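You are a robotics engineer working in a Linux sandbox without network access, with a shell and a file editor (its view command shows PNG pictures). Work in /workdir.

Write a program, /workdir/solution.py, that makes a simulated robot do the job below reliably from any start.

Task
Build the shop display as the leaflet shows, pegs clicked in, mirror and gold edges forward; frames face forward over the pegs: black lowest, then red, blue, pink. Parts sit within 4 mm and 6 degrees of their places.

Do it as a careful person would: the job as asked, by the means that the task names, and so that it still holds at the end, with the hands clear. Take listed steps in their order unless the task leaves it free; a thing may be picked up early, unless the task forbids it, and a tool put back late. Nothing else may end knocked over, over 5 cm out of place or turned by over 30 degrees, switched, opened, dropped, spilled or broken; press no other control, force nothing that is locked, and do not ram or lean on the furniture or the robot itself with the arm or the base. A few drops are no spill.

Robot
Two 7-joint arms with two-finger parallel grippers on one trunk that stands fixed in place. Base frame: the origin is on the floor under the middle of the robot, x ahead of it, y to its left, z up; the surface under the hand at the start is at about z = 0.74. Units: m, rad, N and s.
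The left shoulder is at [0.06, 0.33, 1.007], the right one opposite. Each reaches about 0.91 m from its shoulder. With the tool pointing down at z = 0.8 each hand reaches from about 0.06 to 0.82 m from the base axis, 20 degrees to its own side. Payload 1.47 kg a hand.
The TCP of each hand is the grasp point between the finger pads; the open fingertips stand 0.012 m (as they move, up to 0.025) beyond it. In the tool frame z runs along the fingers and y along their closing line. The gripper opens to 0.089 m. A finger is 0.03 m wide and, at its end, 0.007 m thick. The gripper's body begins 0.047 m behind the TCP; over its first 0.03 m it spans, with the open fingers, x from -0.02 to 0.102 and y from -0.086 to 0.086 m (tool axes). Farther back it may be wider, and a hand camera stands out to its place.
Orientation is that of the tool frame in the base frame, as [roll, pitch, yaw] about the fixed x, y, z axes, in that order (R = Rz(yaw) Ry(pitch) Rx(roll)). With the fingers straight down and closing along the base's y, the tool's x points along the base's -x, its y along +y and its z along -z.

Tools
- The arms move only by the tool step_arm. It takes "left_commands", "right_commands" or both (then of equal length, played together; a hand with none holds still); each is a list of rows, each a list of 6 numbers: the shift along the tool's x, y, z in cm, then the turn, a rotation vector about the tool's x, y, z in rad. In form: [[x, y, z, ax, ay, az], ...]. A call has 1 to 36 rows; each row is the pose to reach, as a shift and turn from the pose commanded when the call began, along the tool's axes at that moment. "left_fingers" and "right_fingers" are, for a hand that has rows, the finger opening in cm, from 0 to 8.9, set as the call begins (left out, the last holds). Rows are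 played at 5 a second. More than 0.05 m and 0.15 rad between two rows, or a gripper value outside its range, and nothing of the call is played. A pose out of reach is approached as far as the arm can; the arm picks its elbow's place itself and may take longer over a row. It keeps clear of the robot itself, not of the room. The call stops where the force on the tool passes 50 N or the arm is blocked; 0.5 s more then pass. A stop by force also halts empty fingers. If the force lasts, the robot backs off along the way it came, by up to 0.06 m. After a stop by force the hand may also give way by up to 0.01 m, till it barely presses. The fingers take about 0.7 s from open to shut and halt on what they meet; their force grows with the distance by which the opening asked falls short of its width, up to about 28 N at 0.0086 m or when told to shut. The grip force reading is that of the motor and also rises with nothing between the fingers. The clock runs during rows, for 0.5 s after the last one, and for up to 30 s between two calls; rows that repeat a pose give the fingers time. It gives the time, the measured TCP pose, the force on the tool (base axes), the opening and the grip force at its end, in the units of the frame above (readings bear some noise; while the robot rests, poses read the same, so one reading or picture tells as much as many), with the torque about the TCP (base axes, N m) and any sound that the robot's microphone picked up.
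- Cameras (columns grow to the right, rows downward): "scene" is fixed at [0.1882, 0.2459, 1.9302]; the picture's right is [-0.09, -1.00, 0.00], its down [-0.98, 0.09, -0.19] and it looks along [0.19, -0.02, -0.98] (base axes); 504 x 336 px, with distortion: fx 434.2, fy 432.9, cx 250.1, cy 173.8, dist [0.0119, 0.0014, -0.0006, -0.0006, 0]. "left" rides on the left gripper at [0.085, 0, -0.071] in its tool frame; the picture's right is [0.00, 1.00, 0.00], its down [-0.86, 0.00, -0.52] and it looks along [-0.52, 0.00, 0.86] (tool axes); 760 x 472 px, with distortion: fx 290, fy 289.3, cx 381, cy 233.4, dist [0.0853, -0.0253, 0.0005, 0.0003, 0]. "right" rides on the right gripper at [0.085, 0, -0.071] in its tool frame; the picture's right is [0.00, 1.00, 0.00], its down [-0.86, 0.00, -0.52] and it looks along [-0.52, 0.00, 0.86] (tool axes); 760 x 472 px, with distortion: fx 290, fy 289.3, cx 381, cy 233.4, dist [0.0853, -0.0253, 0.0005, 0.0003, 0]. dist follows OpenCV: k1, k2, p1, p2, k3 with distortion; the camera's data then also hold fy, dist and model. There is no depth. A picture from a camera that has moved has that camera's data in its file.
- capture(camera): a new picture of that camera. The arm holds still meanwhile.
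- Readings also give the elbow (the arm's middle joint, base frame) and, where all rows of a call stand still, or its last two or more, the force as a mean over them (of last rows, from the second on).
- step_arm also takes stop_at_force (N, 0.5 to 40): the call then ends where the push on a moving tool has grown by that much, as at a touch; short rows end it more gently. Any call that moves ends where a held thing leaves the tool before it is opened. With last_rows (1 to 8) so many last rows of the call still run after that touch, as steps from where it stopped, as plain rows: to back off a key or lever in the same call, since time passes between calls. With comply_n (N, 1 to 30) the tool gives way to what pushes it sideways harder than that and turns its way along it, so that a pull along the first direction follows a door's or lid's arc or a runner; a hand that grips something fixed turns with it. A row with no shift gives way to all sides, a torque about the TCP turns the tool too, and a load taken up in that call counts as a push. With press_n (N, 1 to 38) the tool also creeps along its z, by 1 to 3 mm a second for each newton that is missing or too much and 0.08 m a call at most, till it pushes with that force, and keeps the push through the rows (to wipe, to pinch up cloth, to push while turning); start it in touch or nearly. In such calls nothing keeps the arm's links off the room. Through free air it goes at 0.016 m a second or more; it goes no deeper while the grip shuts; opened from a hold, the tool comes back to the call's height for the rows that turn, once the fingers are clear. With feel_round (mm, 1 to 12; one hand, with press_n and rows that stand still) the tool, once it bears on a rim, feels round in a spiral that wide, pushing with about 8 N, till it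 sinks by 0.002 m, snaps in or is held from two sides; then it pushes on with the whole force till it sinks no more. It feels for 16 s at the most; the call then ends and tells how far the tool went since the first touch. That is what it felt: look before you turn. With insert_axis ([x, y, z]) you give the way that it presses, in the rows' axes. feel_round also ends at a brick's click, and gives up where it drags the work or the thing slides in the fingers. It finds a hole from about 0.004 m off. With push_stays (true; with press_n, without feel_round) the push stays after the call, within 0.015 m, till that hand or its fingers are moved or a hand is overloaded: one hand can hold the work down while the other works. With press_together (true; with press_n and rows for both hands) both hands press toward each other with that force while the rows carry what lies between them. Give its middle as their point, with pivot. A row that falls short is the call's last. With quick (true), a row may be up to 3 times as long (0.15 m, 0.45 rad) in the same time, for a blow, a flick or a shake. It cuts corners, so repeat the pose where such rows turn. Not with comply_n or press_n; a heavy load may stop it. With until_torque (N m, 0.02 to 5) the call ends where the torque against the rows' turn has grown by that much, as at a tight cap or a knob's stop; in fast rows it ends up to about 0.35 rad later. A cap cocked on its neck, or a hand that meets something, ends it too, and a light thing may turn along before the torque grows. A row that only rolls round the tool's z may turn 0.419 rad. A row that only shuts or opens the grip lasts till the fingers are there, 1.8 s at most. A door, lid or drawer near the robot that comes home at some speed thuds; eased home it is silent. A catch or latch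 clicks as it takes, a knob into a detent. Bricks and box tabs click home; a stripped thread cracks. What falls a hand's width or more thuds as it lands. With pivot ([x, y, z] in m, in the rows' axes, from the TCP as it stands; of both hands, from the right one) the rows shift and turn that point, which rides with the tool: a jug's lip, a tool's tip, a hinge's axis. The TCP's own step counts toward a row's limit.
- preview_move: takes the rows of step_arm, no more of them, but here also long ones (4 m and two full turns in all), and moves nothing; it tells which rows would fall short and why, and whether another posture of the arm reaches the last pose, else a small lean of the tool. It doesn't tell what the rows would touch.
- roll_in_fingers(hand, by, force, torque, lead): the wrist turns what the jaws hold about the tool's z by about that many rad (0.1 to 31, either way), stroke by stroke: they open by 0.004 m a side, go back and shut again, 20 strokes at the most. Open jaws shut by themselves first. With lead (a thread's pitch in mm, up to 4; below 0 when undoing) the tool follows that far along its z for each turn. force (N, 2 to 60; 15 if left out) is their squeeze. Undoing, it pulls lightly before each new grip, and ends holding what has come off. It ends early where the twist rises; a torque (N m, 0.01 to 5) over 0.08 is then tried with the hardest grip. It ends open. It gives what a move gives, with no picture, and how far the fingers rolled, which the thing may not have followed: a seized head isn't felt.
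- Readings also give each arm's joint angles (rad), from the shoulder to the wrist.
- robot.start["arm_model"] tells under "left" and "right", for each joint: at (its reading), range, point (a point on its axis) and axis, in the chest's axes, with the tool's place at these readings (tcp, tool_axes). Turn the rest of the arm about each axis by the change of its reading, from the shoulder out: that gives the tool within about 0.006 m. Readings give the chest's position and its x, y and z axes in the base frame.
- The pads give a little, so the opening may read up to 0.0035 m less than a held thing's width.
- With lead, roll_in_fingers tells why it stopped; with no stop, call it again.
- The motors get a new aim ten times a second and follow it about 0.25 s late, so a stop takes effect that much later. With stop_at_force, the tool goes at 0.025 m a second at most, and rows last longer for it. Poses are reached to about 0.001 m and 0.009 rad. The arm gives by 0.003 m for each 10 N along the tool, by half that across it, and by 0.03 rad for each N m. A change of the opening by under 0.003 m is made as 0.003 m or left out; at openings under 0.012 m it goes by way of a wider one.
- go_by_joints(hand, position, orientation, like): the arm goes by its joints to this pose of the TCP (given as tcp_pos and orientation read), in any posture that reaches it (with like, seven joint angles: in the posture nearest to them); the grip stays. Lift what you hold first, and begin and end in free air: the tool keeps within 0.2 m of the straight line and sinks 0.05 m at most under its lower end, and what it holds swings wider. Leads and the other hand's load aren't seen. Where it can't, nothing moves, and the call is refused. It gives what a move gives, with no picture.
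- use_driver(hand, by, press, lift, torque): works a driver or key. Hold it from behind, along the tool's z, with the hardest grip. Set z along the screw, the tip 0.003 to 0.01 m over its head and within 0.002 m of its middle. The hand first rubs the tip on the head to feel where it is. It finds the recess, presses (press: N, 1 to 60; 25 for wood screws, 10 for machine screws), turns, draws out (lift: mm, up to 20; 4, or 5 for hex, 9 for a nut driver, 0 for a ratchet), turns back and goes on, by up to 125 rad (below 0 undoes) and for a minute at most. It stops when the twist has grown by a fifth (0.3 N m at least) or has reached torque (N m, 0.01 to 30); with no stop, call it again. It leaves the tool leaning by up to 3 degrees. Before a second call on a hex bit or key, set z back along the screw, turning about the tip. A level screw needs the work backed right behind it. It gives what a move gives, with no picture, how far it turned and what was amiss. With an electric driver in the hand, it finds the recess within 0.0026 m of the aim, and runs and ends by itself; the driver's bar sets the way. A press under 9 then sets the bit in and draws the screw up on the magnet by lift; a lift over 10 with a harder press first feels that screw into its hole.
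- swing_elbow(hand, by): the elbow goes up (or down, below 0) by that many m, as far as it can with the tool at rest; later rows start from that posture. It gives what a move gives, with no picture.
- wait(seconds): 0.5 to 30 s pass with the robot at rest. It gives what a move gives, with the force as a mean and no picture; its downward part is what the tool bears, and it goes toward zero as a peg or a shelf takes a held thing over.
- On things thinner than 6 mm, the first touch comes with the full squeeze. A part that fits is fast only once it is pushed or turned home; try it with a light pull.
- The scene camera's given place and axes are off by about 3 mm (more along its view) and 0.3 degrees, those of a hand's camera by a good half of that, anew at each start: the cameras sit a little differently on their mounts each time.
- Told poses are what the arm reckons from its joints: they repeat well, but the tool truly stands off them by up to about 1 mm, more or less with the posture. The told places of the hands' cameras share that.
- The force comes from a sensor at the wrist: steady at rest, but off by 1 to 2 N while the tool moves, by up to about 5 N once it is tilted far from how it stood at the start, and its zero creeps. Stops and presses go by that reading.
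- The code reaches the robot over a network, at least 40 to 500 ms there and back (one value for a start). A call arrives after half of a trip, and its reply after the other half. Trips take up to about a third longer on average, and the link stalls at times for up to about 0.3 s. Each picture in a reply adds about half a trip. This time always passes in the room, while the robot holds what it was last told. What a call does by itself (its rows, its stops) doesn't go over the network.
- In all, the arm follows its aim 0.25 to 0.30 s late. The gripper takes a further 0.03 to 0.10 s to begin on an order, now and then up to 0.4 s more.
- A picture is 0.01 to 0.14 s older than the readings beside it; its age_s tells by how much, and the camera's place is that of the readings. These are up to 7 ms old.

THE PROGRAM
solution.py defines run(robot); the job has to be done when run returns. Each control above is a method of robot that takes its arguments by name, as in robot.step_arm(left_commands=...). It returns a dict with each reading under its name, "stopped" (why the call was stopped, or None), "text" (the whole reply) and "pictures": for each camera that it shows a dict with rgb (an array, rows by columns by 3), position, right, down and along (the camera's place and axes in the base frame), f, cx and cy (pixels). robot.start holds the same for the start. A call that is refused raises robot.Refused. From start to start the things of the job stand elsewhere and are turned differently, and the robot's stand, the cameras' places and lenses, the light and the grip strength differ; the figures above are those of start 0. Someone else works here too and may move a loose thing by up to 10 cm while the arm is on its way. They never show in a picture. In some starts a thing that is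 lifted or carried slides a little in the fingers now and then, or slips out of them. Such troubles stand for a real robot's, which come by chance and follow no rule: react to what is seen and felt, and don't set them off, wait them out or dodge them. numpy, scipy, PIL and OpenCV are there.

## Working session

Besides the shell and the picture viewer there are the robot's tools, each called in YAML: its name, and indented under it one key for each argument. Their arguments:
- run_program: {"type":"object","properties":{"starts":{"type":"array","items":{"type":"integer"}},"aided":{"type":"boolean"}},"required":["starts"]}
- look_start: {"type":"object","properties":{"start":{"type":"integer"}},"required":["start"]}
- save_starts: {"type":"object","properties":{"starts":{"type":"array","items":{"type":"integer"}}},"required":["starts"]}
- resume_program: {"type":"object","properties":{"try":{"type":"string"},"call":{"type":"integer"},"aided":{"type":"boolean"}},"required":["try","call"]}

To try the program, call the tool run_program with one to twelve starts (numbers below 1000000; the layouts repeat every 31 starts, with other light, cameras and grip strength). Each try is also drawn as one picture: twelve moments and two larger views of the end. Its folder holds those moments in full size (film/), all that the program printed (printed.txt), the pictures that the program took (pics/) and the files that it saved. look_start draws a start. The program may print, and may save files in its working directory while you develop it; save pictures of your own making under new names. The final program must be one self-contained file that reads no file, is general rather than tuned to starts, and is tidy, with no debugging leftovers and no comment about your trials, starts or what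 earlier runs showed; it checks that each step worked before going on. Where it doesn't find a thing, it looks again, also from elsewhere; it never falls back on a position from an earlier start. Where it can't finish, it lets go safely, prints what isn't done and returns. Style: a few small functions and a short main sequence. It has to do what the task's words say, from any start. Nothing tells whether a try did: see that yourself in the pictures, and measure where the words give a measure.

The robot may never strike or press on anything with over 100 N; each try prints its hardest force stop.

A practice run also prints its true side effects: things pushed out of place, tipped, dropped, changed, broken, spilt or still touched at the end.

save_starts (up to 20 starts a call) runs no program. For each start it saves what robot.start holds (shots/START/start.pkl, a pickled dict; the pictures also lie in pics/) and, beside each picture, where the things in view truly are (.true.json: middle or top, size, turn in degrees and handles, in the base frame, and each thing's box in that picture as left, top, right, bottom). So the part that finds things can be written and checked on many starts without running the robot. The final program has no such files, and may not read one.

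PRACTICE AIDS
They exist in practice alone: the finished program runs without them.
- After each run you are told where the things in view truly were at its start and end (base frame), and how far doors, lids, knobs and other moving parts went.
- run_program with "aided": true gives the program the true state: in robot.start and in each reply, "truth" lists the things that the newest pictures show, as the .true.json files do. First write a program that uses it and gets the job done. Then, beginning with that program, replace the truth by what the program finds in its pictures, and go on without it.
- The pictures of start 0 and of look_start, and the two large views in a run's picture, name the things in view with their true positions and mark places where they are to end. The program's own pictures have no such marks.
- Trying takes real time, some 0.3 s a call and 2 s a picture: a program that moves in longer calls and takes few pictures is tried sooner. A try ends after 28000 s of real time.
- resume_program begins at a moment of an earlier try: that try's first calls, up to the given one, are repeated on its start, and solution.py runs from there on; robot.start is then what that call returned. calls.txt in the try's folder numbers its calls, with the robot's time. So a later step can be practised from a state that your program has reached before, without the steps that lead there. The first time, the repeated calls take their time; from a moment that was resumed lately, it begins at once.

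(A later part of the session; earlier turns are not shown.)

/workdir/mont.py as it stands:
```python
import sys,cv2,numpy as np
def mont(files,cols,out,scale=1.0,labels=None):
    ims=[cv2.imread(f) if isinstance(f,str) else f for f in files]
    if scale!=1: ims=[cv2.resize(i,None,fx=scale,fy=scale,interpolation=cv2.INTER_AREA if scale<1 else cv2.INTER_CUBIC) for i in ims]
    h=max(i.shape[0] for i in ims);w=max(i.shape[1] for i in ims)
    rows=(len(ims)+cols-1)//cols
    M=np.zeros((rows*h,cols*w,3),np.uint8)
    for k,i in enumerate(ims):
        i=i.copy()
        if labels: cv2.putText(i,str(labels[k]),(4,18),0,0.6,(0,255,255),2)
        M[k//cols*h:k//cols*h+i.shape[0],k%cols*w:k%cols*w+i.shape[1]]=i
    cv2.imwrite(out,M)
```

run_program:
  starts: [93,95,96,97,100,104,107,108,109,112,115,121]
  aided: false

```text
start 93: the program ran to its end; ended at 1082 s after 472 calls; force stops 0; side effects: none; picture: runs/032_start93/film.png
truly, at the start (base frame, m): display plinth middle [0.513, 0.2, 0.75], turned -90.0 degrees; stepped side panel middle [0.538, 0.402, 0.819], turned -8.0 degrees; stepped side panel middle [0.531, 0.354, 0.819], turned -8.0 degrees; display shelf middle [0.366, 0.632, 0.754], turned -109.0 degrees; display frame middle [0.491, -0.175, 0.763], turned 96.0 degrees; display shelf middle [0.439, 0.607, 0.754], turned -109.0 degrees; display frame middle [0.353, -0.188, 0.763], turned -91.0 degrees; display shelf middle [0.513, 0.581, 0.754], turned -109.0 degrees; display frame middle [0.54, -0.213, 0.763], turned -92.0 degrees; display shelf middle [0.587, 0.555, 0.754], turned -109.0 degrees; display frame middle [0.428, -0.124, 0.763], turned -114.0 degrees; mirror panel middle [0.545, 0.046, 0.8], turned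 0.0 degrees; header sign middle [0.313, 0.024, 0.76], turned -99.0 degrees; name plate middle [0.545, -0.026, 0.763], turned 0.0 degrees; nose peg middle [0.312, -0.162, 0.746], turned 81.0 degrees; nose peg middle [0.344, 0.31, 0.746], turned -173.0 degrees
truly, at the end (base frame, m): display plinth middle [0.513, 0.2, 0.75], turned -90.0 degrees; stepped side panel middle [0.522, 0.278, 0.823], turned 0.0 degrees; stepped side panel middle [0.522, 0.122, 0.823], turned 0.0 degrees; display shelf middle [0.436, 0.2, 0.784], turned -90.0 degrees; display frame middle [0.428, 0.201, 0.81], turned -90.0 degrees; display shelf middle [0.486, 0.2, 0.812], turned -90.0 degrees; display frame middle [0.477, 0.2, 0.838], turned -90.0 degrees; display shelf middle [0.536, 0.2, 0.84], turned -90.0 degrees; display frame middle [0.528, 0.201, 0.866], turned -90.0 degrees; display shelf middle [0.586, 0.2, 0.868], turned -90.0 degrees; display frame middle [0.577, 0.2, 0.894], turned -90.0 degrees; mirror panel middle [0.623, 0.2, 0.92], turned -90.0 degrees; header sign middle [0.622, 0.2, 0.984], turned -91.0 degrees; name plate middle [0.397, 0.2, 0.767], turned -90.0 degrees; nose peg middle [0.425, 0.2, 0.793], turned -62.0 degrees; nose peg middle [0.525, 0.2, 0.849], turned 148.0 degrees
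the fingers missed the peg
the display is built
clock 1082 calls 472 cpu 78

start 95: the program ran to its end; ended at 1449 s after 601 calls; force stops 0; side effects: none; picture: runs/032_start95/film.png
truly, at the start (base frame, m): display plinth middle [0.463, 0.25, 0.75], turned -90.0 degrees; stepped side panel middle [0.448, 0.437, 0.819], turned 2.0 degrees; stepped side panel middle [0.449, 0.389, 0.819], turned 2.0 degrees; display shelf middle [0.405, 0.585, 0.754], turned -96.0 degrees; display frame middle [0.477, -0.208, 0.763], turned -108.0 degrees; display shelf middle [0.483, 0.577, 0.754], turned -96.0 degrees; display frame middle [0.3, -0.118, 0.763], turned -85.0 degrees; display shelf middle [0.561, 0.569, 0.754], turned -96.0 degrees; display frame middle [0.596, -0.13, 0.763], turned -66.0 degrees; display shelf middle [0.638, 0.561, 0.754], turned -96.0 degrees; display frame middle [0.379, -0.148, 0.763], turned -114.0 degrees; mirror panel middle [0.495, 0.096, 0.8], turned 0.0 degrees; header sign middle [0.739, 0.13, 0.76], turned 71.0 degrees; name plate middle [0.495, 0.024, 0.763], turned 0.0 degrees; nose peg middle [0.246, 0.258, 0.746], turned -136.0 degrees; nose peg middle [0.509, -0.017, 0.746], turned 66.0 degrees
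truly, at the end (base frame, m): display plinth middle [0.463, 0.25, 0.75], turned -90.0 degrees; stepped side panel middle [0.472, 0.172, 0.823], turned 0.0 degrees; stepped side panel middle [0.472, 0.328, 0.823], turned 0.0 degrees; display shelf middle [0.386, 0.25, 0.784], turned -90.0 degrees; display frame middle [0.379, 0.251, 0.81], turned -91.0 degrees; display shelf middle [0.436, 0.25, 0.812], turned -90.0 degrees; display frame middle [0.428, 0.25, 0.838], turned -90.0 degrees; display shelf middle [0.485, 0.249, 0.84], turned -90.0 degrees; display frame middle [0.478, 0.25, 0.866], turned -90.0 degrees; display shelf middle [0.535, 0.25, 0.868], turned -90.0 degrees; display frame middle [0.527, 0.25, 0.894], turned -90.0 degrees; mirror panel middle [0.572, 0.25, 0.92], turned -90.0 degrees; header sign middle [0.572, 0.249, 0.984], turned -90.0 degrees; name plate middle [0.347, 0.249, 0.767], turned 90.0 degrees; nose peg middle [0.425, 0.25, 0.821], turned 101.0 degrees; nose peg middle [0.524, 0.25, 0.877], turned -115.0 degrees
the peg is not where it was
the peg is not where it was
the peg is not where it was
the black frame does not go into its place
the display is built
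clock 1449 calls 601 cpu 114

start 96: the program ran to its end; ended at 1973 s after 860 calls; force stops 0; side effects: none; picture: runs/032_start96/film.png
truly, at the start (base frame, m): display plinth middle [0.71, 0.147, 0.75], turned -92.0 degrees; stepped side panel middle [0.678, 0.336, 0.819], turned -4.0 degrees; stepped side panel middle [0.675, 0.288, 0.819], turned -4.0 degrees; display shelf middle [0.489, 0.512, 0.754], turned -99.0 degrees; display frame middle [0.445, -0.13, 0.763], turned -68.0 degrees; display shelf middle [0.566, 0.501, 0.754], turned -99.0 degrees; display frame middle [0.523, -0.231, 0.763], turned -91.0 degrees; display shelf middle [0.644, 0.489, 0.754], turned -99.0 degrees; display frame middle [0.856, -0.095, 0.763], turned -97.0 degrees; display shelf middle [0.721, 0.477, 0.754], turned -99.0 degrees; display frame middle [0.573, -0.204, 0.763], turned -106.0 degrees; mirror panel middle [0.694, -0.02, 0.8], turned 2.0 degrees; header sign middle [0.651, -0.243, 0.76], turned 76.0 degrees; name plate middle [0.696, -0.092, 0.763], turned 2.0 degrees; nose peg middle [0.892, 0.12, 0.746], turned -93.0 degrees; nose peg middle [0.513, 0.258, 0.746], turned -48.0 degrees
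truly, at the end (base frame, m): display plinth middle [0.71, 0.147, 0.75], turned -92.0 degrees; stepped side panel middle [0.722, 0.224, 0.823], turned -2.0 degrees; stepped side panel middle [0.717, 0.068, 0.823], turned -2.0 degrees; display shelf middle [0.489, 0.512, 0.754], turned -99.0 degrees; display frame middle [0.445, -0.13, 0.763], turned -68.0 degrees; display shelf middle [0.633, 0.15, 0.784], turned -92.0 degrees; display frame middle [0.523, -0.231, 0.763], turned -91.0 degrees; display shelf middle [0.683, 0.148, 0.812], turned -92.0 degrees; display frame middle [0.856, -0.095, 0.763], turned -97.0 degrees; display shelf middle [0.733, 0.146, 0.84], turned -92.0 degrees; display frame middle [0.573, -0.204, 0.763], turned -106.0 degrees; mirror panel middle [0.694, -0.02, 0.8], turned 2.0 degrees; header sign middle [0.651, -0.243, 0.76], turned 76.0 degrees; name plate middle [0.696, -0.092, 0.763], turned 2.0 degrees; nose peg middle [0.513, 0.258, 0.746], turned -48.0 degrees; nose peg middle [0.481, 0.196, 0.746], turned -163.0 degrees
no place to look from
the peg is nowhere to be seen
the peg is nowhere to be seen
the header is nowhere to be seen
the black frame is nowhere to be seen
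the peg is nowhere to be seen
no place to look from
no place to look from
no place to look from
the blue frame is nowhere to be seen
the shelf is nowhere to be seen
the shelf is nowhere to be seen
the shelf is nowhere to be seen
the shelf is nowhere to be seen
the shelf is nowhere to be seen
the shelf is not where it was
the shelf is nowhere to be seen
time limit
clock 1973 calls 860 cpu 298

start 97: the program ran to its end; ended at 1346 s after 610 calls; force stops 0; side effects: none; picture: runs/032_start97/film.png
truly, at the start (base frame, m): display plinth middle [0.469, 0.239, 0.75], turned 91.0 degrees; stepped side panel middle [0.503, 0.449, 0.819], turned 8.0 degrees; stepped side panel middle [0.51, 0.401, 0.819], turned 8.0 degrees; display shelf middle [0.422, 0.619, 0.754], turned -97.0 degrees; display frame middle [0.525, -0.086, 0.763], turned -120.0 degrees; display shelf middle [0.499, 0.609, 0.754], turned -97.0 degrees; display frame middle [0.361, -0.105, 0.763], turned -93.0 degrees; display shelf middle [0.577, 0.6, 0.754], turned -97.0 degrees; display frame middle [0.669, -0.1, 0.763], turned -92.0 degrees; display shelf middle [0.654, 0.591, 0.754], turned -97.0 degrees; display frame middle [0.446, -0.125, 0.763], turned -89.0 degrees; mirror panel middle [0.564, 0.103, 0.8], turned 0.0 degrees; header sign middle [0.565, 0.067, 0.766], turned 0.0 degrees; name plate middle [0.565, 0.031, 0.763], turned 0.0 degrees; nose peg middle [0.319, -0.111, 0.746], turned -16.0 degrees; nose peg middle [0.31, 0.117, 0.746], turned 98.0 degrees
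truly, at the end (base frame, m): display plinth middle [0.469, 0.239, 0.75], turned 91.0 degrees; stepped side panel middle [0.458, 0.317, 0.823], turned -179.0 degrees; stepped side panel middle [0.462, 0.161, 0.823], turned -179.0 degrees; display shelf middle [0.546, 0.241, 0.784], turned 91.0 degrees; display frame middle [0.554, 0.242, 0.81], turned 91.0 degrees; display shelf middle [0.496, 0.24, 0.812], turned 91.0 degrees; display frame middle [0.505, 0.24, 0.838], turned 91.0 degrees; display shelf middle [0.446, 0.239, 0.84], turned 91.0 degrees; display frame middle [0.454, 0.237, 0.866], turned 92.0 degrees; display shelf middle [0.397, 0.237, 0.868], turned 91.0 degrees; display frame middle [0.405, 0.235, 0.894], turned 91.0 degrees; mirror panel middle [0.36, 0.236, 0.92], turned 91.0 degrees; header sign middle [0.36, 0.237, 0.984], turned 91.0 degrees; name plate middle [0.585, 0.242, 0.767], turned 91.0 degrees; nose peg middle [0.557, 0.241, 0.793], turned 108.0 degrees; nose peg middle [0.408, 0.237, 0.877], turned -113.0 degrees
the peg is not where it was
the fingers missed the peg
the peg is not where it was
the peg slipped out of the fingers
the name plate slipped out of the fingers
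the display is built
clock 1346 calls 610 cpu 135

start 100: the program ran to its end; ended at 1290 s after 564 calls; force stops 0; side effects: none; picture: runs/032_start100/film.png
truly, at the start (base frame, m): display plinth middle [0.726, 0.08, 0.75], turned 84.0 degrees; stepped side panel middle [0.717, 0.316, 0.819], turned 2.0 degrees; stepped side panel middle [0.719, 0.268, 0.819], turned 2.0 degrees; display shelf middle [0.499, 0.464, 0.754], turned -88.0 degrees; display frame middle [0.653, -0.264, 0.763], turned -77.0 degrees; display shelf middle [0.577, 0.466, 0.754], turned -88.0 degrees; display frame middle [0.51, -0.242, 0.763], turned -100.0 degrees; display shelf middle [0.655, 0.468, 0.754], turned -88.0 degrees; display frame middle [0.76, -0.3, 0.763], turned -84.0 degrees; display shelf middle [0.733, 0.47, 0.754], turned -88.0 degrees; display frame middle [0.58, -0.255, 0.763], turned -108.0 degrees; mirror panel middle [0.655, -0.063, 0.8], turned 1.0 degrees; header sign middle [0.713, -0.25, 0.76], turned 88.0 degrees; name plate middle [0.657, -0.135, 0.763], turned 1.0 degrees; nose peg middle [0.526, 0.035, 0.746], turned 162.0 degrees; nose peg middle [0.906, -0.145, 0.746], turned 83.0 degrees
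truly, at the end (base frame, m): display plinth middle [0.621, 0.09, 0.75], turned 87.0 degrees; stepped side panel middle [0.617, 0.169, 0.823], turned 177.0 degrees; stepped side panel middle [0.608, 0.013, 0.823], turned 177.0 degrees; display shelf middle [0.698, 0.086, 0.784], turned 87.0 degrees; display frame middle [0.707, 0.085, 0.81], turned 88.0 degrees; display shelf middle [0.649, 0.089, 0.812], turned 87.0 degrees; display frame middle [0.657, 0.088, 0.838], turned 87.0 degrees; display shelf middle [0.599, 0.092, 0.84], turned 87.0 degrees; display frame middle [0.608, 0.089, 0.866], turned 87.0 degrees; display shelf middle [0.549, 0.094, 0.868], turned 87.0 degrees; display frame middle [0.557, 0.093, 0.894], turned 86.0 degrees; mirror panel middle [0.513, 0.096, 0.92], turned 87.0 degrees; header sign middle [0.513, 0.096, 0.984], turned -93.0 degrees; name plate middle [0.737, 0.084, 0.767], turned -93.0 degrees; nose peg middle [0.659, 0.088, 0.821], turned -143.0 degrees; nose peg middle [0.61, 0.091, 0.849], turned -21.0 degrees
truly, parts that move: left temple turns from 8 (shut) to 90 (open) degrees: 8 at the start, 8 to 8 on the way, 8 at the end; right temple turns from 0 (shut) to 90 (open) degrees: 0 at the start, 0 to 0 on the way, 0 at the end
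the display is built
clock 1290 calls 564 cpu 127

start 104: the program ran to its end; ended at 1045 s after 466 calls; force stops 0; side effects: none; picture: runs/032_start104/film.png
truly, at the start (base frame, m): display plinth middle [0.563, 0.15, 0.75], turned -90.0 degrees; stepped side panel middle [0.577, 0.334, 0.819], turned -5.0 degrees; stepped side panel middle [0.573, 0.286, 0.819], turned -5.0 degrees; display shelf middle [0.39, 0.518, 0.754], turned -99.0 degrees; display frame middle [0.619, -0.313, 0.763], turned 91.0 degrees; display shelf middle [0.467, 0.506, 0.754], turned -99.0 degrees; display frame middle [0.42, -0.192, 0.763], turned -94.0 degrees; display shelf middle [0.544, 0.494, 0.754], turned -99.0 degrees; display frame middle [0.761, -0.111, 0.763], turned -93.0 degrees; display shelf middle [0.621, 0.482, 0.754], turned -99.0 degrees; display frame middle [0.535, -0.258, 0.763], turned -117.0 degrees; mirror panel middle [0.595, -0.004, 0.8], turned 0.0 degrees; header sign middle [0.795, 0.153, 0.76], turned -115.0 degrees; name plate middle [0.595, -0.076, 0.763], turned 0.0 degrees; nose peg middle [0.485, -0.126, 0.746], turned 82.0 degrees; nose peg middle [0.602, -0.174, 0.746], turned 35.0 degrees
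truly, at the end (base frame, m): display plinth middle [0.563, 0.15, 0.75], turned -90.0 degrees; stepped side panel middle [0.572, 0.228, 0.823], turned 0.0 degrees; stepped side panel middle [0.572, 0.072, 0.823], turned 0.0 degrees; display shelf middle [0.486, 0.15, 0.784], turned -90.0 degrees; display frame middle [0.478, 0.151, 0.81], turned -90.0 degrees; display shelf middle [0.535, 0.15, 0.812], turned -90.0 degrees; display frame middle [0.527, 0.151, 0.838], turned -90.0 degrees; display shelf middle [0.585, 0.15, 0.84], turned -90.0 degrees; display frame middle [0.577, 0.152, 0.866], turned -91.0 degrees; display shelf middle [0.635, 0.15, 0.868], turned -90.0 degrees; display frame middle [0.627, 0.151, 0.894], turned -90.0 degrees; mirror panel middle [0.672, 0.15, 0.92], turned -90.0 degrees; header sign middle [0.672, 0.15, 0.984], turned -90.0 degrees; name plate middle [0.447, 0.15, 0.767], turned -90.0 degrees; nose peg middle [0.475, 0.15, 0.793], turned -151.0 degrees; nose peg middle [0.574, 0.15, 0.849], turned 30.0 degrees
there is no room round the peg
the peg is not where it was
the display is built
clock 1045 calls 466 cpu 81

start 107: the program ran to its end; ended at 1248 s after 523 calls; force stops 0; side effects: none; picture: runs/032_start107/film.png
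truly, at the start (base frame, m): display plinth middle [0.663, 0.25, 0.75], turned -90.0 degrees; stepped side panel middle [0.677, 0.442, 0.819], turned 5.0 degrees; stepped side panel middle [0.681, 0.395, 0.819], turned 5.0 degrees; display shelf middle [0.5, 0.647, 0.754], turned -96.0 degrees; display frame middle [0.835, 0.08, 0.763], turned -105.0 degrees; display shelf middle [0.577, 0.64, 0.754], turned -96.0 degrees; display frame middle [0.492, -0.098, 0.763], turned -71.0 degrees; display shelf middle [0.655, 0.632, 0.754], turned -96.0 degrees; display frame middle [0.713, -0.135, 0.763], turned -74.0 degrees; display shelf middle [0.732, 0.624, 0.754], turned -96.0 degrees; display frame middle [0.58, -0.122, 0.763], turned -91.0 degrees; mirror panel middle [0.694, 0.114, 0.8], turned 0.0 degrees; header sign middle [0.456, 0.084, 0.76], turned 102.0 degrees; name plate middle [0.694, 0.042, 0.763], turned 0.0 degrees; nose peg middle [0.466, 0.253, 0.746], turned 129.0 degrees; nose peg middle [0.467, 0.205, 0.746], turned 133.0 degrees
truly, at the end (base frame, m): display plinth middle [0.632, 0.248, 0.75], turned -88.0 degrees; stepped side panel middle [0.644, 0.17, 0.823], turned 2.0 degrees; stepped side panel middle [0.639, 0.326, 0.823], turned 2.0 degrees; display shelf middle [0.555, 0.245, 0.784], turned -88.0 degrees; display frame middle [0.547, 0.245, 0.81], turned -88.0 degrees; display shelf middle [0.605, 0.247, 0.812], turned -88.0 degrees; display frame middle [0.597, 0.247, 0.838], turned -88.0 degrees; display shelf middle [0.655, 0.249, 0.84], turned -88.0 degrees; display frame middle [0.648, 0.249, 0.866], turned -89.0 degrees; display shelf middle [0.705, 0.25, 0.868], turned -88.0 degrees; display frame middle [0.697, 0.25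, 0.894], turned -89.0 degrees; mirror panel middle [0.742, 0.252, 0.92], turned -88.0 degrees; header sign middle [0.742, 0.252, 0.984], turned 92.0 degrees; name plate middle [0.516, 0.244, 0.767], turned -88.0 degrees; nose peg middle [0.544, 0.245, 0.793], turned 127.0 degrees; nose peg middle [0.594, 0.247, 0.821], turned 86.0 degrees
the peg is not where it was
the right hand found no way
the display is built
clock 1248 calls 523 cpu 129

start 108: the program ran to its end; ended at 1023 s after 457 calls; force stops 0; side effects: none; picture: runs/032_start108/film.png
truly, at the start (base frame, m): display plinth middle [0.659, 0.302, 0.75], turned -89.0 degrees; stepped side panel middle [0.698, 0.505, 0.819], turned 0.0 degrees; stepped side panel middle [0.698, 0.457, 0.819], turned 0.0 degrees; display shelf middle [0.591, 0.66, 0.754], turned -93.0 degrees; display frame middle [0.694, -0.07, 0.763], turned 75.0 degrees; display shelf middle [0.669, 0.656, 0.754], turned -93.0 degrees; display frame middle [0.508, -0.108, 0.763], turned -114.0 degrees; display shelf middle [0.747, 0.651, 0.754], turned -93.0 degrees; display frame middle [0.8, -0.053, 0.763], turned -61.0 degrees; display shelf middle [0.825, 0.647, 0.754], turned -93.0 degrees; display frame middle [0.587, -0.063, 0.763], turned -102.0 degrees; mirror panel middle [0.722, 0.122, 0.8], turned -3.0 degrees; header sign middle [0.726, 0.173, 0.76], turned -175.0 degrees; name plate middle [0.719, 0.05, 0.763], turned -3.0 degrees; nose peg middle [0.478, 0.015, 0.746], turned -17.0 degrees; nose peg middle [0.595, 0.118, 0.762], turned -114.0 degrees
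truly, at the end (base frame, m): display plinth middle [0.593, 0.305, 0.75], turned -88.0 degrees; stepped side panel middle [0.6, 0.384, 0.823], turned 2.0 degrees; stepped side panel middle [0.605, 0.228, 0.823], turned 2.0 degrees; display shelf middle [0.516, 0.303, 0.784], turned -88.0 degrees; display frame middle [0.508, 0.302, 0.81], turned -88.0 degrees; display shelf middle [0.566, 0.305, 0.812], turned -88.0 degrees; display frame middle [0.558, 0.305, 0.838], turned -88.0 degrees; display shelf middle [0.616, 0.306, 0.84], turned -88.0 degrees; display frame middle [0.607, 0.306, 0.866], turned -87.0 degrees; display shelf middle [0.666, 0.308, 0.868], turned -88.0 degrees; display frame middle [0.657, 0.309, 0.894], turned -88.0 degrees; mirror panel middle [0.702, 0.309, 0.92], turned -88.0 degrees; header sign middle [0.702, 0.309, 0.984], turned 92.0 degrees; name plate middle [0.478, 0.301, 0.767], turned -88.0 degrees; nose peg middle [0.505, 0.302, 0.793], turned 90.0 degrees; nose peg middle [0.605, 0.306, 0.849], turned -53.0 degrees
the display is built
clock 1023 calls 457 cpu 114

start 109: the program ran to its end; ended at 1026 s after 408 calls; force stops 0; side effects: none; picture: runs/032_start109/film.png
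truly, at the start (base frame, m): display plinth middle [0.724, 0.166, 0.75], turned -92.0 degrees; stepped side panel middle [0.664, 0.353, 0.819], turned -1.0 degrees; stepped side panel middle [0.664, 0.305, 0.819], turned -1.0 degrees; display shelf middle [0.603, 0.489, 0.754], turned -64.0 degrees; display frame middle [0.63, -0.118, 0.763], turned 0.0 degrees; display shelf middle [0.673, 0.524, 0.754], turned -64.0 degrees; display frame middle [0.518, -0.18, 0.763], turned -97.0 degrees; display shelf middle [0.743, 0.558, 0.754], turned -64.0 degrees; display frame middle [0.816, -0.203, 0.763], turned -62.0 degrees; display shelf middle [0.813, 0.593, 0.754], turned -64.0 degrees; display frame middle [0.674, -0.217, 0.763], turned -91.0 degrees; mirror panel middle [0.699, 0.013, 0.8], turned 0.0 degrees; header sign middle [0.699, -0.023, 0.766], turned 0.0 degrees; name plate middle [0.699, -0.059, 0.763], turned 0.0 degrees; nose peg middle [0.56, -0.211, 0.746], turned 1.0 degrees; nose peg middle [0.451, -0.164, 0.746], turned -37.0 degrees
truly, at the end (base frame, m): display plinth middle [0.724, 0.166, 0.75], turned -92.0 degrees; stepped side panel middle [0.664, 0.353, 0.819], turned -1.0 degrees; stepped side panel middle [0.664, 0.305, 0.819], turned -1.0 degrees; display shelf middle [0.603, 0.489, 0.754], turned -64.0 degrees; display frame middle [0.63, -0.118, 0.763], turned 0.0 degrees; display shelf middle [0.673, 0.524, 0.754], turned -64.0 degrees; display frame middle [0.518, -0.18, 0.763], turned -97.0 degrees; display shelf middle [0.743, 0.558, 0.754], turned -64.0 degrees; display frame middle [0.816, -0.203, 0.763], turned -62.0 degrees; display shelf middle [0.813, 0.593, 0.754], turned -64.0 degrees; display frame middle [0.674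, -0.217, 0.763], turned -91.0 degrees; mirror panel middle [0.699, 0.013, 0.8], turned 0.0 degrees; header sign middle [0.699, -0.023, 0.766], turned 0.0 degrees; name plate middle [0.699, -0.059, 0.763], turned 0.0 degrees; nose peg middle [0.56, -0.211, 0.746], turned 1.0 degrees; nose peg middle [0.451, -0.164, 0.746], turned -37.0 degrees
no place to look from
no place to look from
the blue frame is nowhere to be seen
the red frame is nowhere to be seen
no place to look from
no place to look from
no place to look from
no place to look from
no place to look from
no place to look from
no place to look from
no place to look from
no place to look from
the black frame is not where it was
no place to look from
no place to look from
no place to look from
time limit
clock 1026 calls 408 cpu 230

start 112: the program ran to its end; ended at 1038 s after 486 calls; force stops 0; side effects: none; picture: runs/032_start112/film.png
truly, at the start (base frame, m): display plinth middle [0.598, 0.088, 0.75], turned 97.0 degrees; stepped side panel middle [0.588, 0.29, 0.819], turned 1.0 degrees; stepped side panel middle [0.589, 0.242, 0.819], turned 1.0 degrees; display shelf middle [0.416, 0.416, 0.754], turned -71.0 degrees; display frame middle [0.561, -0.236, 0.763], turned 99.0 degrees; display shelf middle [0.49, 0.441, 0.754], turned -71.0 degrees; display frame middle [0.41, -0.282, 0.763], turned -96.0 degrees; display shelf middle [0.564, 0.466, 0.754], turned -71.0 degrees; display frame middle [0.626, -0.231, 0.763], turned -92.0 degrees; display shelf middle [0.638, 0.491, 0.754], turned -71.0 degrees; display frame middle [0.505, -0.279, 0.763], turned -75.0 degrees; mirror panel middle [0.595, -0.054, 0.8], turned 0.0 degrees; header sign middle [0.366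, 0.068, 0.76], turned -86.0 degrees; name plate middle [0.595, -0.126, 0.763], turned 0.0 degrees; nose peg middle [0.813, -0.101, 0.746], turned 86.0 degrees; nose peg middle [0.451, -0.184, 0.746], turned 92.0 degrees
truly, at the end (base frame, m): display plinth middle [0.598, 0.088, 0.75], turned 97.0 degrees; stepped side panel middle [0.58, 0.164, 0.823], turned -173.0 degrees; stepped side panel middle [0.598, 0.009, 0.823], turned -173.0 degrees; display shelf middle [0.675, 0.096, 0.784], turned 97.0 degrees; display frame middle [0.682, 0.098, 0.81], turned 96.0 degrees; display shelf middle [0.625, 0.091, 0.812], turned 97.0 degrees; display frame middle [0.632, 0.091, 0.838], turned 96.0 degrees; display shelf middle [0.575, 0.085, 0.84], turned 97.0 degrees; display frame middle [0.584, 0.084, 0.866], turned 97.0 degrees; display shelf middle [0.526, 0.079, 0.868], turned 97.0 degrees; display frame middle [0.533, 0.08, 0.894], turned 96.0 degrees; mirror panel middle [0.49, 0.075, 0.92], turned 97.0 degrees; header sign middle [0.49, 0.075, 0.984], turned -84.0 degrees; name plate middle [0.713, 0.101, 0.767], turned -83.0 degrees; nose peg middle [0.536, 0.081, 0.877], turned -79.0 degrees; nose peg middle [0.686, 0.098, 0.793], turned -22.0 degrees
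truly, parts that move: right temple turns from 0 (shut) to 90 (open) degrees: 0 at the start, 0 to 0.2 on the way, 0.2 at the end
the peg is not where it was
the display is built
clock 1038 calls 486 cpu 74

start 115: the program ran to its end; ended at 1079 s after 458 calls; force stops 0; side effects: none; picture: runs/032_start115/film.png
truly, at the start (base frame, m): display plinth middle [0.455, 0.128, 0.75], turned 89.0 degrees; stepped side panel middle [0.524, 0.362, 0.819], turned -6.0 degrees; stepped side panel middle [0.519, 0.314, 0.819], turned -6.0 degrees; display shelf middle [0.43, 0.562, 0.754], turned -101.0 degrees; display frame middle [0.687, -0.216, 0.763], turned -126.0 degrees; display shelf middle [0.507, 0.547, 0.754], turned -101.0 degrees; display frame middle [0.357, -0.184, 0.763], turned -117.0 degrees; display shelf middle [0.583, 0.532, 0.754], turned -101.0 degrees; display frame middle [0.613, -0.223, 0.763], turned -86.0 degrees; display shelf middle [0.66, 0.517, 0.754], turned -101.0 degrees; display frame middle [0.458, -0.217, 0.763], turned -114.0 degrees; mirror panel middle [0.545, -0.004, 0.8], turned 0.0 degrees; header sign middle [0.697, -0.054, 0.76], turned 91.0 degrees; name plate middle [0.545, -0.076, 0.763], turned 0.0 degrees; nose peg middle [0.505, 0.264, 0.746], turned 4.0 degrees; nose peg middle [0.528, -0.166, 0.746], turned 21.0 degrees
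truly, at the end (base frame, m): display plinth middle [0.455, 0.128, 0.75], turned 89.0 degrees; stepped side panel middle [0.445, 0.05, 0.823], turned 179.0 degrees; stepped side panel middle [0.448, 0.206, 0.823], turned 179.0 degrees; display shelf middle [0.533, 0.126, 0.784], turned 89.0 degrees; display frame middle [0.54, 0.125, 0.81], turned 88.0 degrees; display shelf middle [0.483, 0.127, 0.812], turned 89.0 degrees; display frame middle [0.49, 0.127, 0.838], turned 89.0 degrees; display shelf middle [0.433, 0.129, 0.84], turned 89.0 degrees; display frame middle [0.441, 0.127, 0.866], turned 89.0 degrees; display shelf middle [0.383, 0.13, 0.868], turned 89.0 degrees; display frame middle [0.391, 0.129, 0.894], turned 88.0 degrees; mirror panel middle [0.346, 0.13, 0.92], turned 89.0 degrees; header sign middle [0.346, 0.13, 0.984], turned 89.0 degrees; name plate middle [0.571, 0.125, 0.767], turned 89.0 degrees; nose peg middle [0.394, 0.129, 0.877], turned 65.0 degrees; nose peg middle [0.444, 0.128, 0.849], turned 178.0 degrees
the side panel is not where it was
the peg is not where it was
the display is built
clock 1079 calls 458 cpu 83

start 121: the program ran to its end; ended at 1128 s after 485 calls; force stops 0; side effects: none; picture: runs/032_start121/film.png
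truly, at the start (base frame, m): display plinth middle [0.487, 0.185, 0.75], turned -95.0 degrees; stepped side panel middle [0.573, 0.398, 0.819], turned 5.0 degrees; stepped side panel middle [0.577, 0.351, 0.819], turned 5.0 degrees; display shelf middle [0.371, 0.539, 0.754], turned -69.0 degrees; display frame middle [0.516, -0.221, 0.763], turned 95.0 degrees; display shelf middle [0.444, 0.567, 0.754], turned -69.0 degrees; display frame middle [0.361, -0.168, 0.763], turned -83.0 degrees; display shelf middle [0.517, 0.595, 0.754], turned -69.0 degrees; display frame middle [0.689, -0.158, 0.763], turned -82.0 degrees; display shelf middle [0.59, 0.623, 0.754], turned -69.0 degrees; display frame middle [0.476, -0.186, 0.763], turned -90.0 degrees; mirror panel middle [0.545, 0.046, 0.8], turned 0.0 degrees; header sign middle [0.792, 0.118, 0.76], turned 79.0 degrees; name plate middle [0.545, -0.026, 0.763], turned 0.0 degrees; nose peg middle [0.601, -0.111, 0.746], turned -57.0 degrees; nose peg middle [0.426, -0.209, 0.746], turned 178.0 degrees
truly, at the end (base frame, m): display plinth middle [0.487, 0.185, 0.75], turned -95.0 degrees; stepped side panel middle [0.49, 0.106, 0.823], turned -5.0 degrees; stepped side panel middle [0.503, 0.261, 0.823], turned -5.0 degrees; display shelf middle [0.411, 0.191, 0.784], turned -95.0 degrees; display frame middle [0.403, 0.194, 0.81], turned -98.0 degrees; display shelf middle [0.46, 0.187, 0.812], turned -95.0 degrees; display frame middle [0.453, 0.187, 0.838], turned -94.0 degrees; display shelf middle [0.51, 0.183, 0.84], turned -95.0 degrees; display frame middle [0.502, 0.185, 0.866], turned -96.0 degrees; display shelf middle [0.56, 0.178, 0.868], turned -95.0 degrees; display frame middle [0.552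, 0.18, 0.894], turned -95.0 degrees; mirror panel middle [0.596, 0.175, 0.92], turned -95.0 degrees; header sign middle [0.597, 0.175, 0.984], turned 85.0 degrees; name plate middle [0.372, 0.195, 0.767], turned 85.0 degrees; nose peg middle [0.499, 0.184, 0.849], turned 24.0 degrees; nose peg middle [0.449, 0.188, 0.821], turned 56.0 degrees
truly, parts that move: right temple turns from 0 (shut) to 90 (open) degrees: 0 at the start, 0 to 0.8 on the way, 0.8 at the end; left temple turns from 8 (shut) to 90 (open) degrees: 8 at the start, 8 to 8 on the way, 8 at the end
the peg is not where it was
the display is built
clock 1128 calls 485 cpu 75
```

```bash
cd /workdir; for s in 96 109; do echo == $s; grep -v -E "^ *[0-9]+ #[0-9]+ +(step|move|park|picture|wait|= $|straighten|go_b)" runs/032_start$s/log.txt | head -75 | cut -c1-170; done
```

```text
== 96
     0 #0   overview 
    19 #9    fit share 0.69 of 300 moved (0.2 1.7 1.5) (-0.0 -0.0 -0.0) cpu 0.0
    19 #9    fit share 0.69 of 300 moved (0.0 -0.0 -0.0) (0.0 0.0 -0.0) cpu 0.0
    40 #19   fit share 0.68 of 300 moved (0.8 1.0 0.3) (-0.1 -0.0 0.0) cpu 0.0
    40 #19   fit share 0.68 of 300 moved (-0.0 -0.0 0.0) (-0.0 0.0 0.0) cpu 0.0
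    40 #19  survey 
    40 #19   find share 0.72 of 1048 cpu 0.4
    40 #19   find share 0.20 of 489 cpu 0.3
    40 #19   find share 0.79 of 1322 cpu 0.4
    40 #19   find share 0.16 of 1396 cpu 0.5
    40 #19   find share 0.79 of 62 cpu 0.2
    40 #19   find share 0.03 of 232 cpu 0.2
    40 #19   find share 0.00 of 12 cpu 0.1
    40 #19   find share 0.10 of 519 cpu 0.3
    40 #19   find share 0.52 of 1655 cpu 0.4
    40 #19   find share 0.04 of 228 cpu 0.2
    40 #19   find share 0.00 of 12 cpu 0.1
    40 #19   find share 0.08 of 210 cpu 0.3
    40 #19   find share 0.04 of 209 cpu 0.2
    40 #19   find share 0.00 of 12 cpu 0.1
    40 #19   find share 0.03 of 364 cpu 0.3
    40 #19   find share 0.05 of 161 cpu 0.2
    40 #19   find share 0.00 of 12 cpu 0.1
    40 #19   find share 0.06 of 205 cpu 0.2
    40 #19   find share 0.15 of 193 cpu 0.2
    40 #19   find share 0.18 of 371 cpu 0.4
    40 #19   find share 0.00 of 0 cpu 0.2
    40 #19   find share 0.00 of 79 cpu 0.1
    40 #19   find share 0.61 of 17 cpu 0.3
    40 #19   find share 0.00 of 0 cpu 0.1
    40 #19   find share 0.00 of 0 cpu 0.1
    40 #19   find share 0.63 of 641 cpu 0.2
    40 #19   find share 0.00 of 0 cpu 0.1
    40 #19   find share 0.00 of 0 cpu 0.1
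    40 #19   find share 0.00 of 0 cpu 0.1
    40 #19   find share 0.00 of 0 cpu 0.1
    40 #19   find share 0.00 of 0 cpu 0.1
    40 #19     plinth (710 146 740) yaw -92.0 tilt 0.0 
    40 #19     panel rack (676 311 740) yaw -93.5 tilt 0.0 
    40 #19     side panel (677 335 744) yaw -93.5 tilt 0.0 
    40 #19     side panel (674 287 744) yaw -93.5 tilt 0.0 
    40 #19     leaflet (884 464 740) yaw -85.0 tilt 0.0 
    40 #19     rails (681 481 740) yaw -98.9 tilt 0.0 
    40 #19     shelf (566 499 752) yaw -98.9 tilt 0.0 
    40 #19     shelf (643 487 752) yaw -98.9 tilt 0.0 
    40 #19     shelf (720 475 752) yaw -98.9 tilt 0.0 
    40 #19     shelf (797 463 752) yaw -98.9 tilt 0.0 
    40 #19     mirror rack (977 230 740) yaw 67.1 tilt 0.0 LOST
    40 #19     mirror (977 230 744) yaw 67.1 tilt 0.0 LOST
    40 #19     name plate (1044 202 746) yaw 67.1 tilt 0.0 LOST
    40 #19     carton (981 138 740) yaw 48.1 tilt 0.0 LOST
    40 #19     dish (0 0 740) yaw 0.0 tilt 0.0 LOST
    40 #19     header (871 1 740) yaw -12.1 tilt 0.0 LOST
    40 #19     black frame (907 494 740) yaw 62.8 tilt 0.0 LOST
    40 #19     red frame (1049 432 740) yaw -120.3 tilt 0.0 LOST
    40 #19     blue frame (0 0 740) yaw 0.0 tilt 0.0 LOST
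    40 #19     pink frame (950 613 740) yaw 169.3 tilt 0.0 
    40 #19     peg (1100 596 746) yaw -93.9 tilt 90.0 LOST
    40 #19     peg (889 130 746) yaw 13.2 tilt 90.0 
    40 #19     peg (0 0 746) yaw 0.0 tilt 90.0 LOST
    40 #19     peg (0 0 746) yaw 0.0 tilt 90.0 LOST
    40 #19  prepare 
    40 #19   seek blue frame@(0 9 763)
    40 #19    look_at 0.312
    40 #19     TROUBLE no place to look from
    40 #19   empty_hands 
    40 #19   seek peg@(0 -10 746)
    40 #19    look_at 0.312
    52 #21    look_at 0.312
    55 #23    search_round peg@(0 -10 746) 0.16
    55 #23     fit share 0.00 of 0 moved (0.0 0.0 0.0) (0.0 0.0 0.0) cpu 0.0
    55 #23     find share 0.00 of 0 cpu 0.1
    55 #23     refit share 0.00 of 390 moved (0.0 0.0 0.0) (0.0 0.0 0.0) cpu 0.1
    55 #23     refit share 0.00 of 390 moved (0.0 0.0 0.0) (0.0 0.0 0.0) cpu 0.1
    55 #23     find share 0.00 of 83 cpu 0.1
== 109
     0 #0   overview 
    19 #9    fit share 0.75 of 272 moved (1.2 0.1 -1.2) (-0.0 -0.0 -0.0) cpu 0.0
    19 #9    fit share 0.75 of 272 moved (0.0 -0.0 0.0) (0.0 -0.0 -0.0) cpu 0.0
    36 #18   fit share 0.68 of 300 moved (-0.3 -1.6 1.6) (0.1 -0.0 -0.0) cpu 0.0
    36 #18   fit share 0.68 of 300 moved (0.0 0.0 -0.0) (0.0 -0.0 0.0) cpu 0.0
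    36 #18  survey 
    36 #18   find share 0.71 of 969 cpu 0.4
    36 #18   find share 0.74 of 600 cpu 0.4
    36 #18   find share 0.77 of 1337 cpu 0.4
    36 #18   find share 0.66 of 1476 cpu 0.4
    36 #18   find share 0.19 of 90 cpu 0.2
    36 #18   find share 0.07 of 361 cpu 0.3
    36 #18   find share 0.64 of 396 cpu 0.3
    36 #18   find share 0.20 of 90 cpu 0.2
    36 #18   find share 0.06 of 363 cpu 0.2
    36 #18   find share 0.20 of 90 cpu 0.2
    36 #18   find share 0.06 of 367 cpu 0.3
    36 #18   find share 0.20 of 90 cpu 0.2
    36 #18   find share 0.06 of 365 cpu 0.3
    36 #18   find share 0.17 of 142 cpu 0.3
    36 #18   find share 0.89 of 120 cpu 0.2
    36 #18   find share 0.20 of 1566 cpu 0.6
    36 #18   find share 0.05 of 636 cpu 0.3
    36 #18   find share 0.05 of 421 cpu 0.4
    36 #18   find share 0.08 of 676 cpu 0.3
    36 #18   find share 0.75 of 529 cpu 0.2
    36 #18   find share 0.00 of 0 cpu 0.1
    36 #18   find share 0.34 of 378 cpu 0.2
    36 #18   find share 0.00 of 0 cpu 0.1
    36 #18   find share 0.64 of 142 cpu 0.2
    36 #18   find share 0.00 of 0 cpu 0.1
    36 #18   find share 0.00 of 0 cpu 0.1
    36 #18   find share 0.00 of 0 cpu 0.1
    36 #18     plinth (724 166 740) yaw -92.2 tilt 0.0 
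    36 #18     mirror rack (700 13 740) yaw -0.3 tilt 0.0 
    36 #18     mirror (700 13 744) yaw -0.3 tilt 0.0 
    36 #18     name plate (700 -59 746) yaw -0.3 tilt 0.0 
    36 #18     panel rack (664 329 740) yaw -90.7 tilt 0.0 
    36 #18     side panel (664 353 744) yaw -90.7 tilt 0.0 
    36 #18     side panel (663 305 744) yaw -90.7 tilt 0.0 
    36 #18     rails (707 540 740) yaw -63.6 tilt 0.0 
    36 #18     shelf (603 488 752) yaw -63.6 tilt 0.0 
    36 #18     shelf (673 523 752) yaw -63.6 tilt 0.0 
    36 #18     shelf (742 557 752) yaw -63.6 tilt 0.0 
    36 #18     shelf (812 592 752) yaw -63.6 tilt 0.0 
    36 #18     dish (534 238 740) yaw 78.6 tilt 0.0 
    36 #18     leaflet (952 516 740) yaw 86.1 tilt 0.0 LOST
    36 #18     carton (592 182 740) yaw 47.3 tilt 0.0 LOST
    36 #18     header (700 -23 746) yaw 179.6 tilt 0.0 
    36 #18     black frame (428 137 740) yaw 90.6 tilt 0.0 LOST
    36 #18     red frame (934 510 740) yaw 47.9 tilt 0.0 LOST
    36 #18     blue frame (529 184 740) yaw 112.4 tilt 0.0 LOST
    36 #18     pink frame (1035 679 740) yaw 11.3 tilt 0.0 LOST
    36 #18     peg (513 149 746) yaw -132.7 tilt 90.0 
    36 #18     peg (1004 857 746) yaw 34.8 tilt 90.0 
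    36 #18     peg (602 91 746) yaw -16.7 tilt 90.0 
    36 #18     peg (0 0 746) yaw 0.0 tilt 90.0 LOST
    36 #18  prepare 
    36 #18   seek peg@(0 -10 746)
    36 #18    look_at 0.312
    49 #20    look_at 0.312
    49 #20     TROUBLE no place to look from
    49 #20   empty_hands 
    49 #20   seek black frame@(419 137 763)
    49 #20    look_at 0.312
    55 #22    look_at 0.312
    61 #24    search_round black frame@(419 137 763) 0.16
    61 #24     fit share 0.16 of 686 moved (-0.3 1.8 0.0) (-0.0 0.1 0.1) cpu 0.0
    61 #24     find share 0.22 of 571 cpu 0.3
    61 #24     refit share 0.17 of 616 moved (-2.0 -11.1 -11.3) (3.4 2.2 -3.7) cpu 0.1
    61 #24     refit share 0.22 of 673 moved (-80.6 42.5 11.4) (17.5 -3.5 -16.8) cpu 0.1
    61 #24     find share 0.21 of 569 cpu 0.2
    61 #24     find share 0.21 of 587 cpu 0.2
    61 #24     find share 0.17 of 513 cpu 0.2
    61 #24     find share 0.18 of 350 cpu 0.6
```

```bash
cd /workdir; python - <<'E'
import glob,cv2,sys
from mont import mont
ims=[];labels=[]
for s in (96,109):
    f=sorted((p for p in glob.glob(f'runs/032_start{s}/pics/*.png') if not p.split('/')[-1].startswith('000')),key=lambda p:int(p.split('/')[-1].split('_')[0]))[:8]
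    for p in f: ims.append(cv2.resize(cv2.imread(p),(456,283))); labels.append(f'{s} '+p.split('/')[-1])
mont(ims,4,'view/a.png',labels=labels)
E
```

```text
(no output)
```

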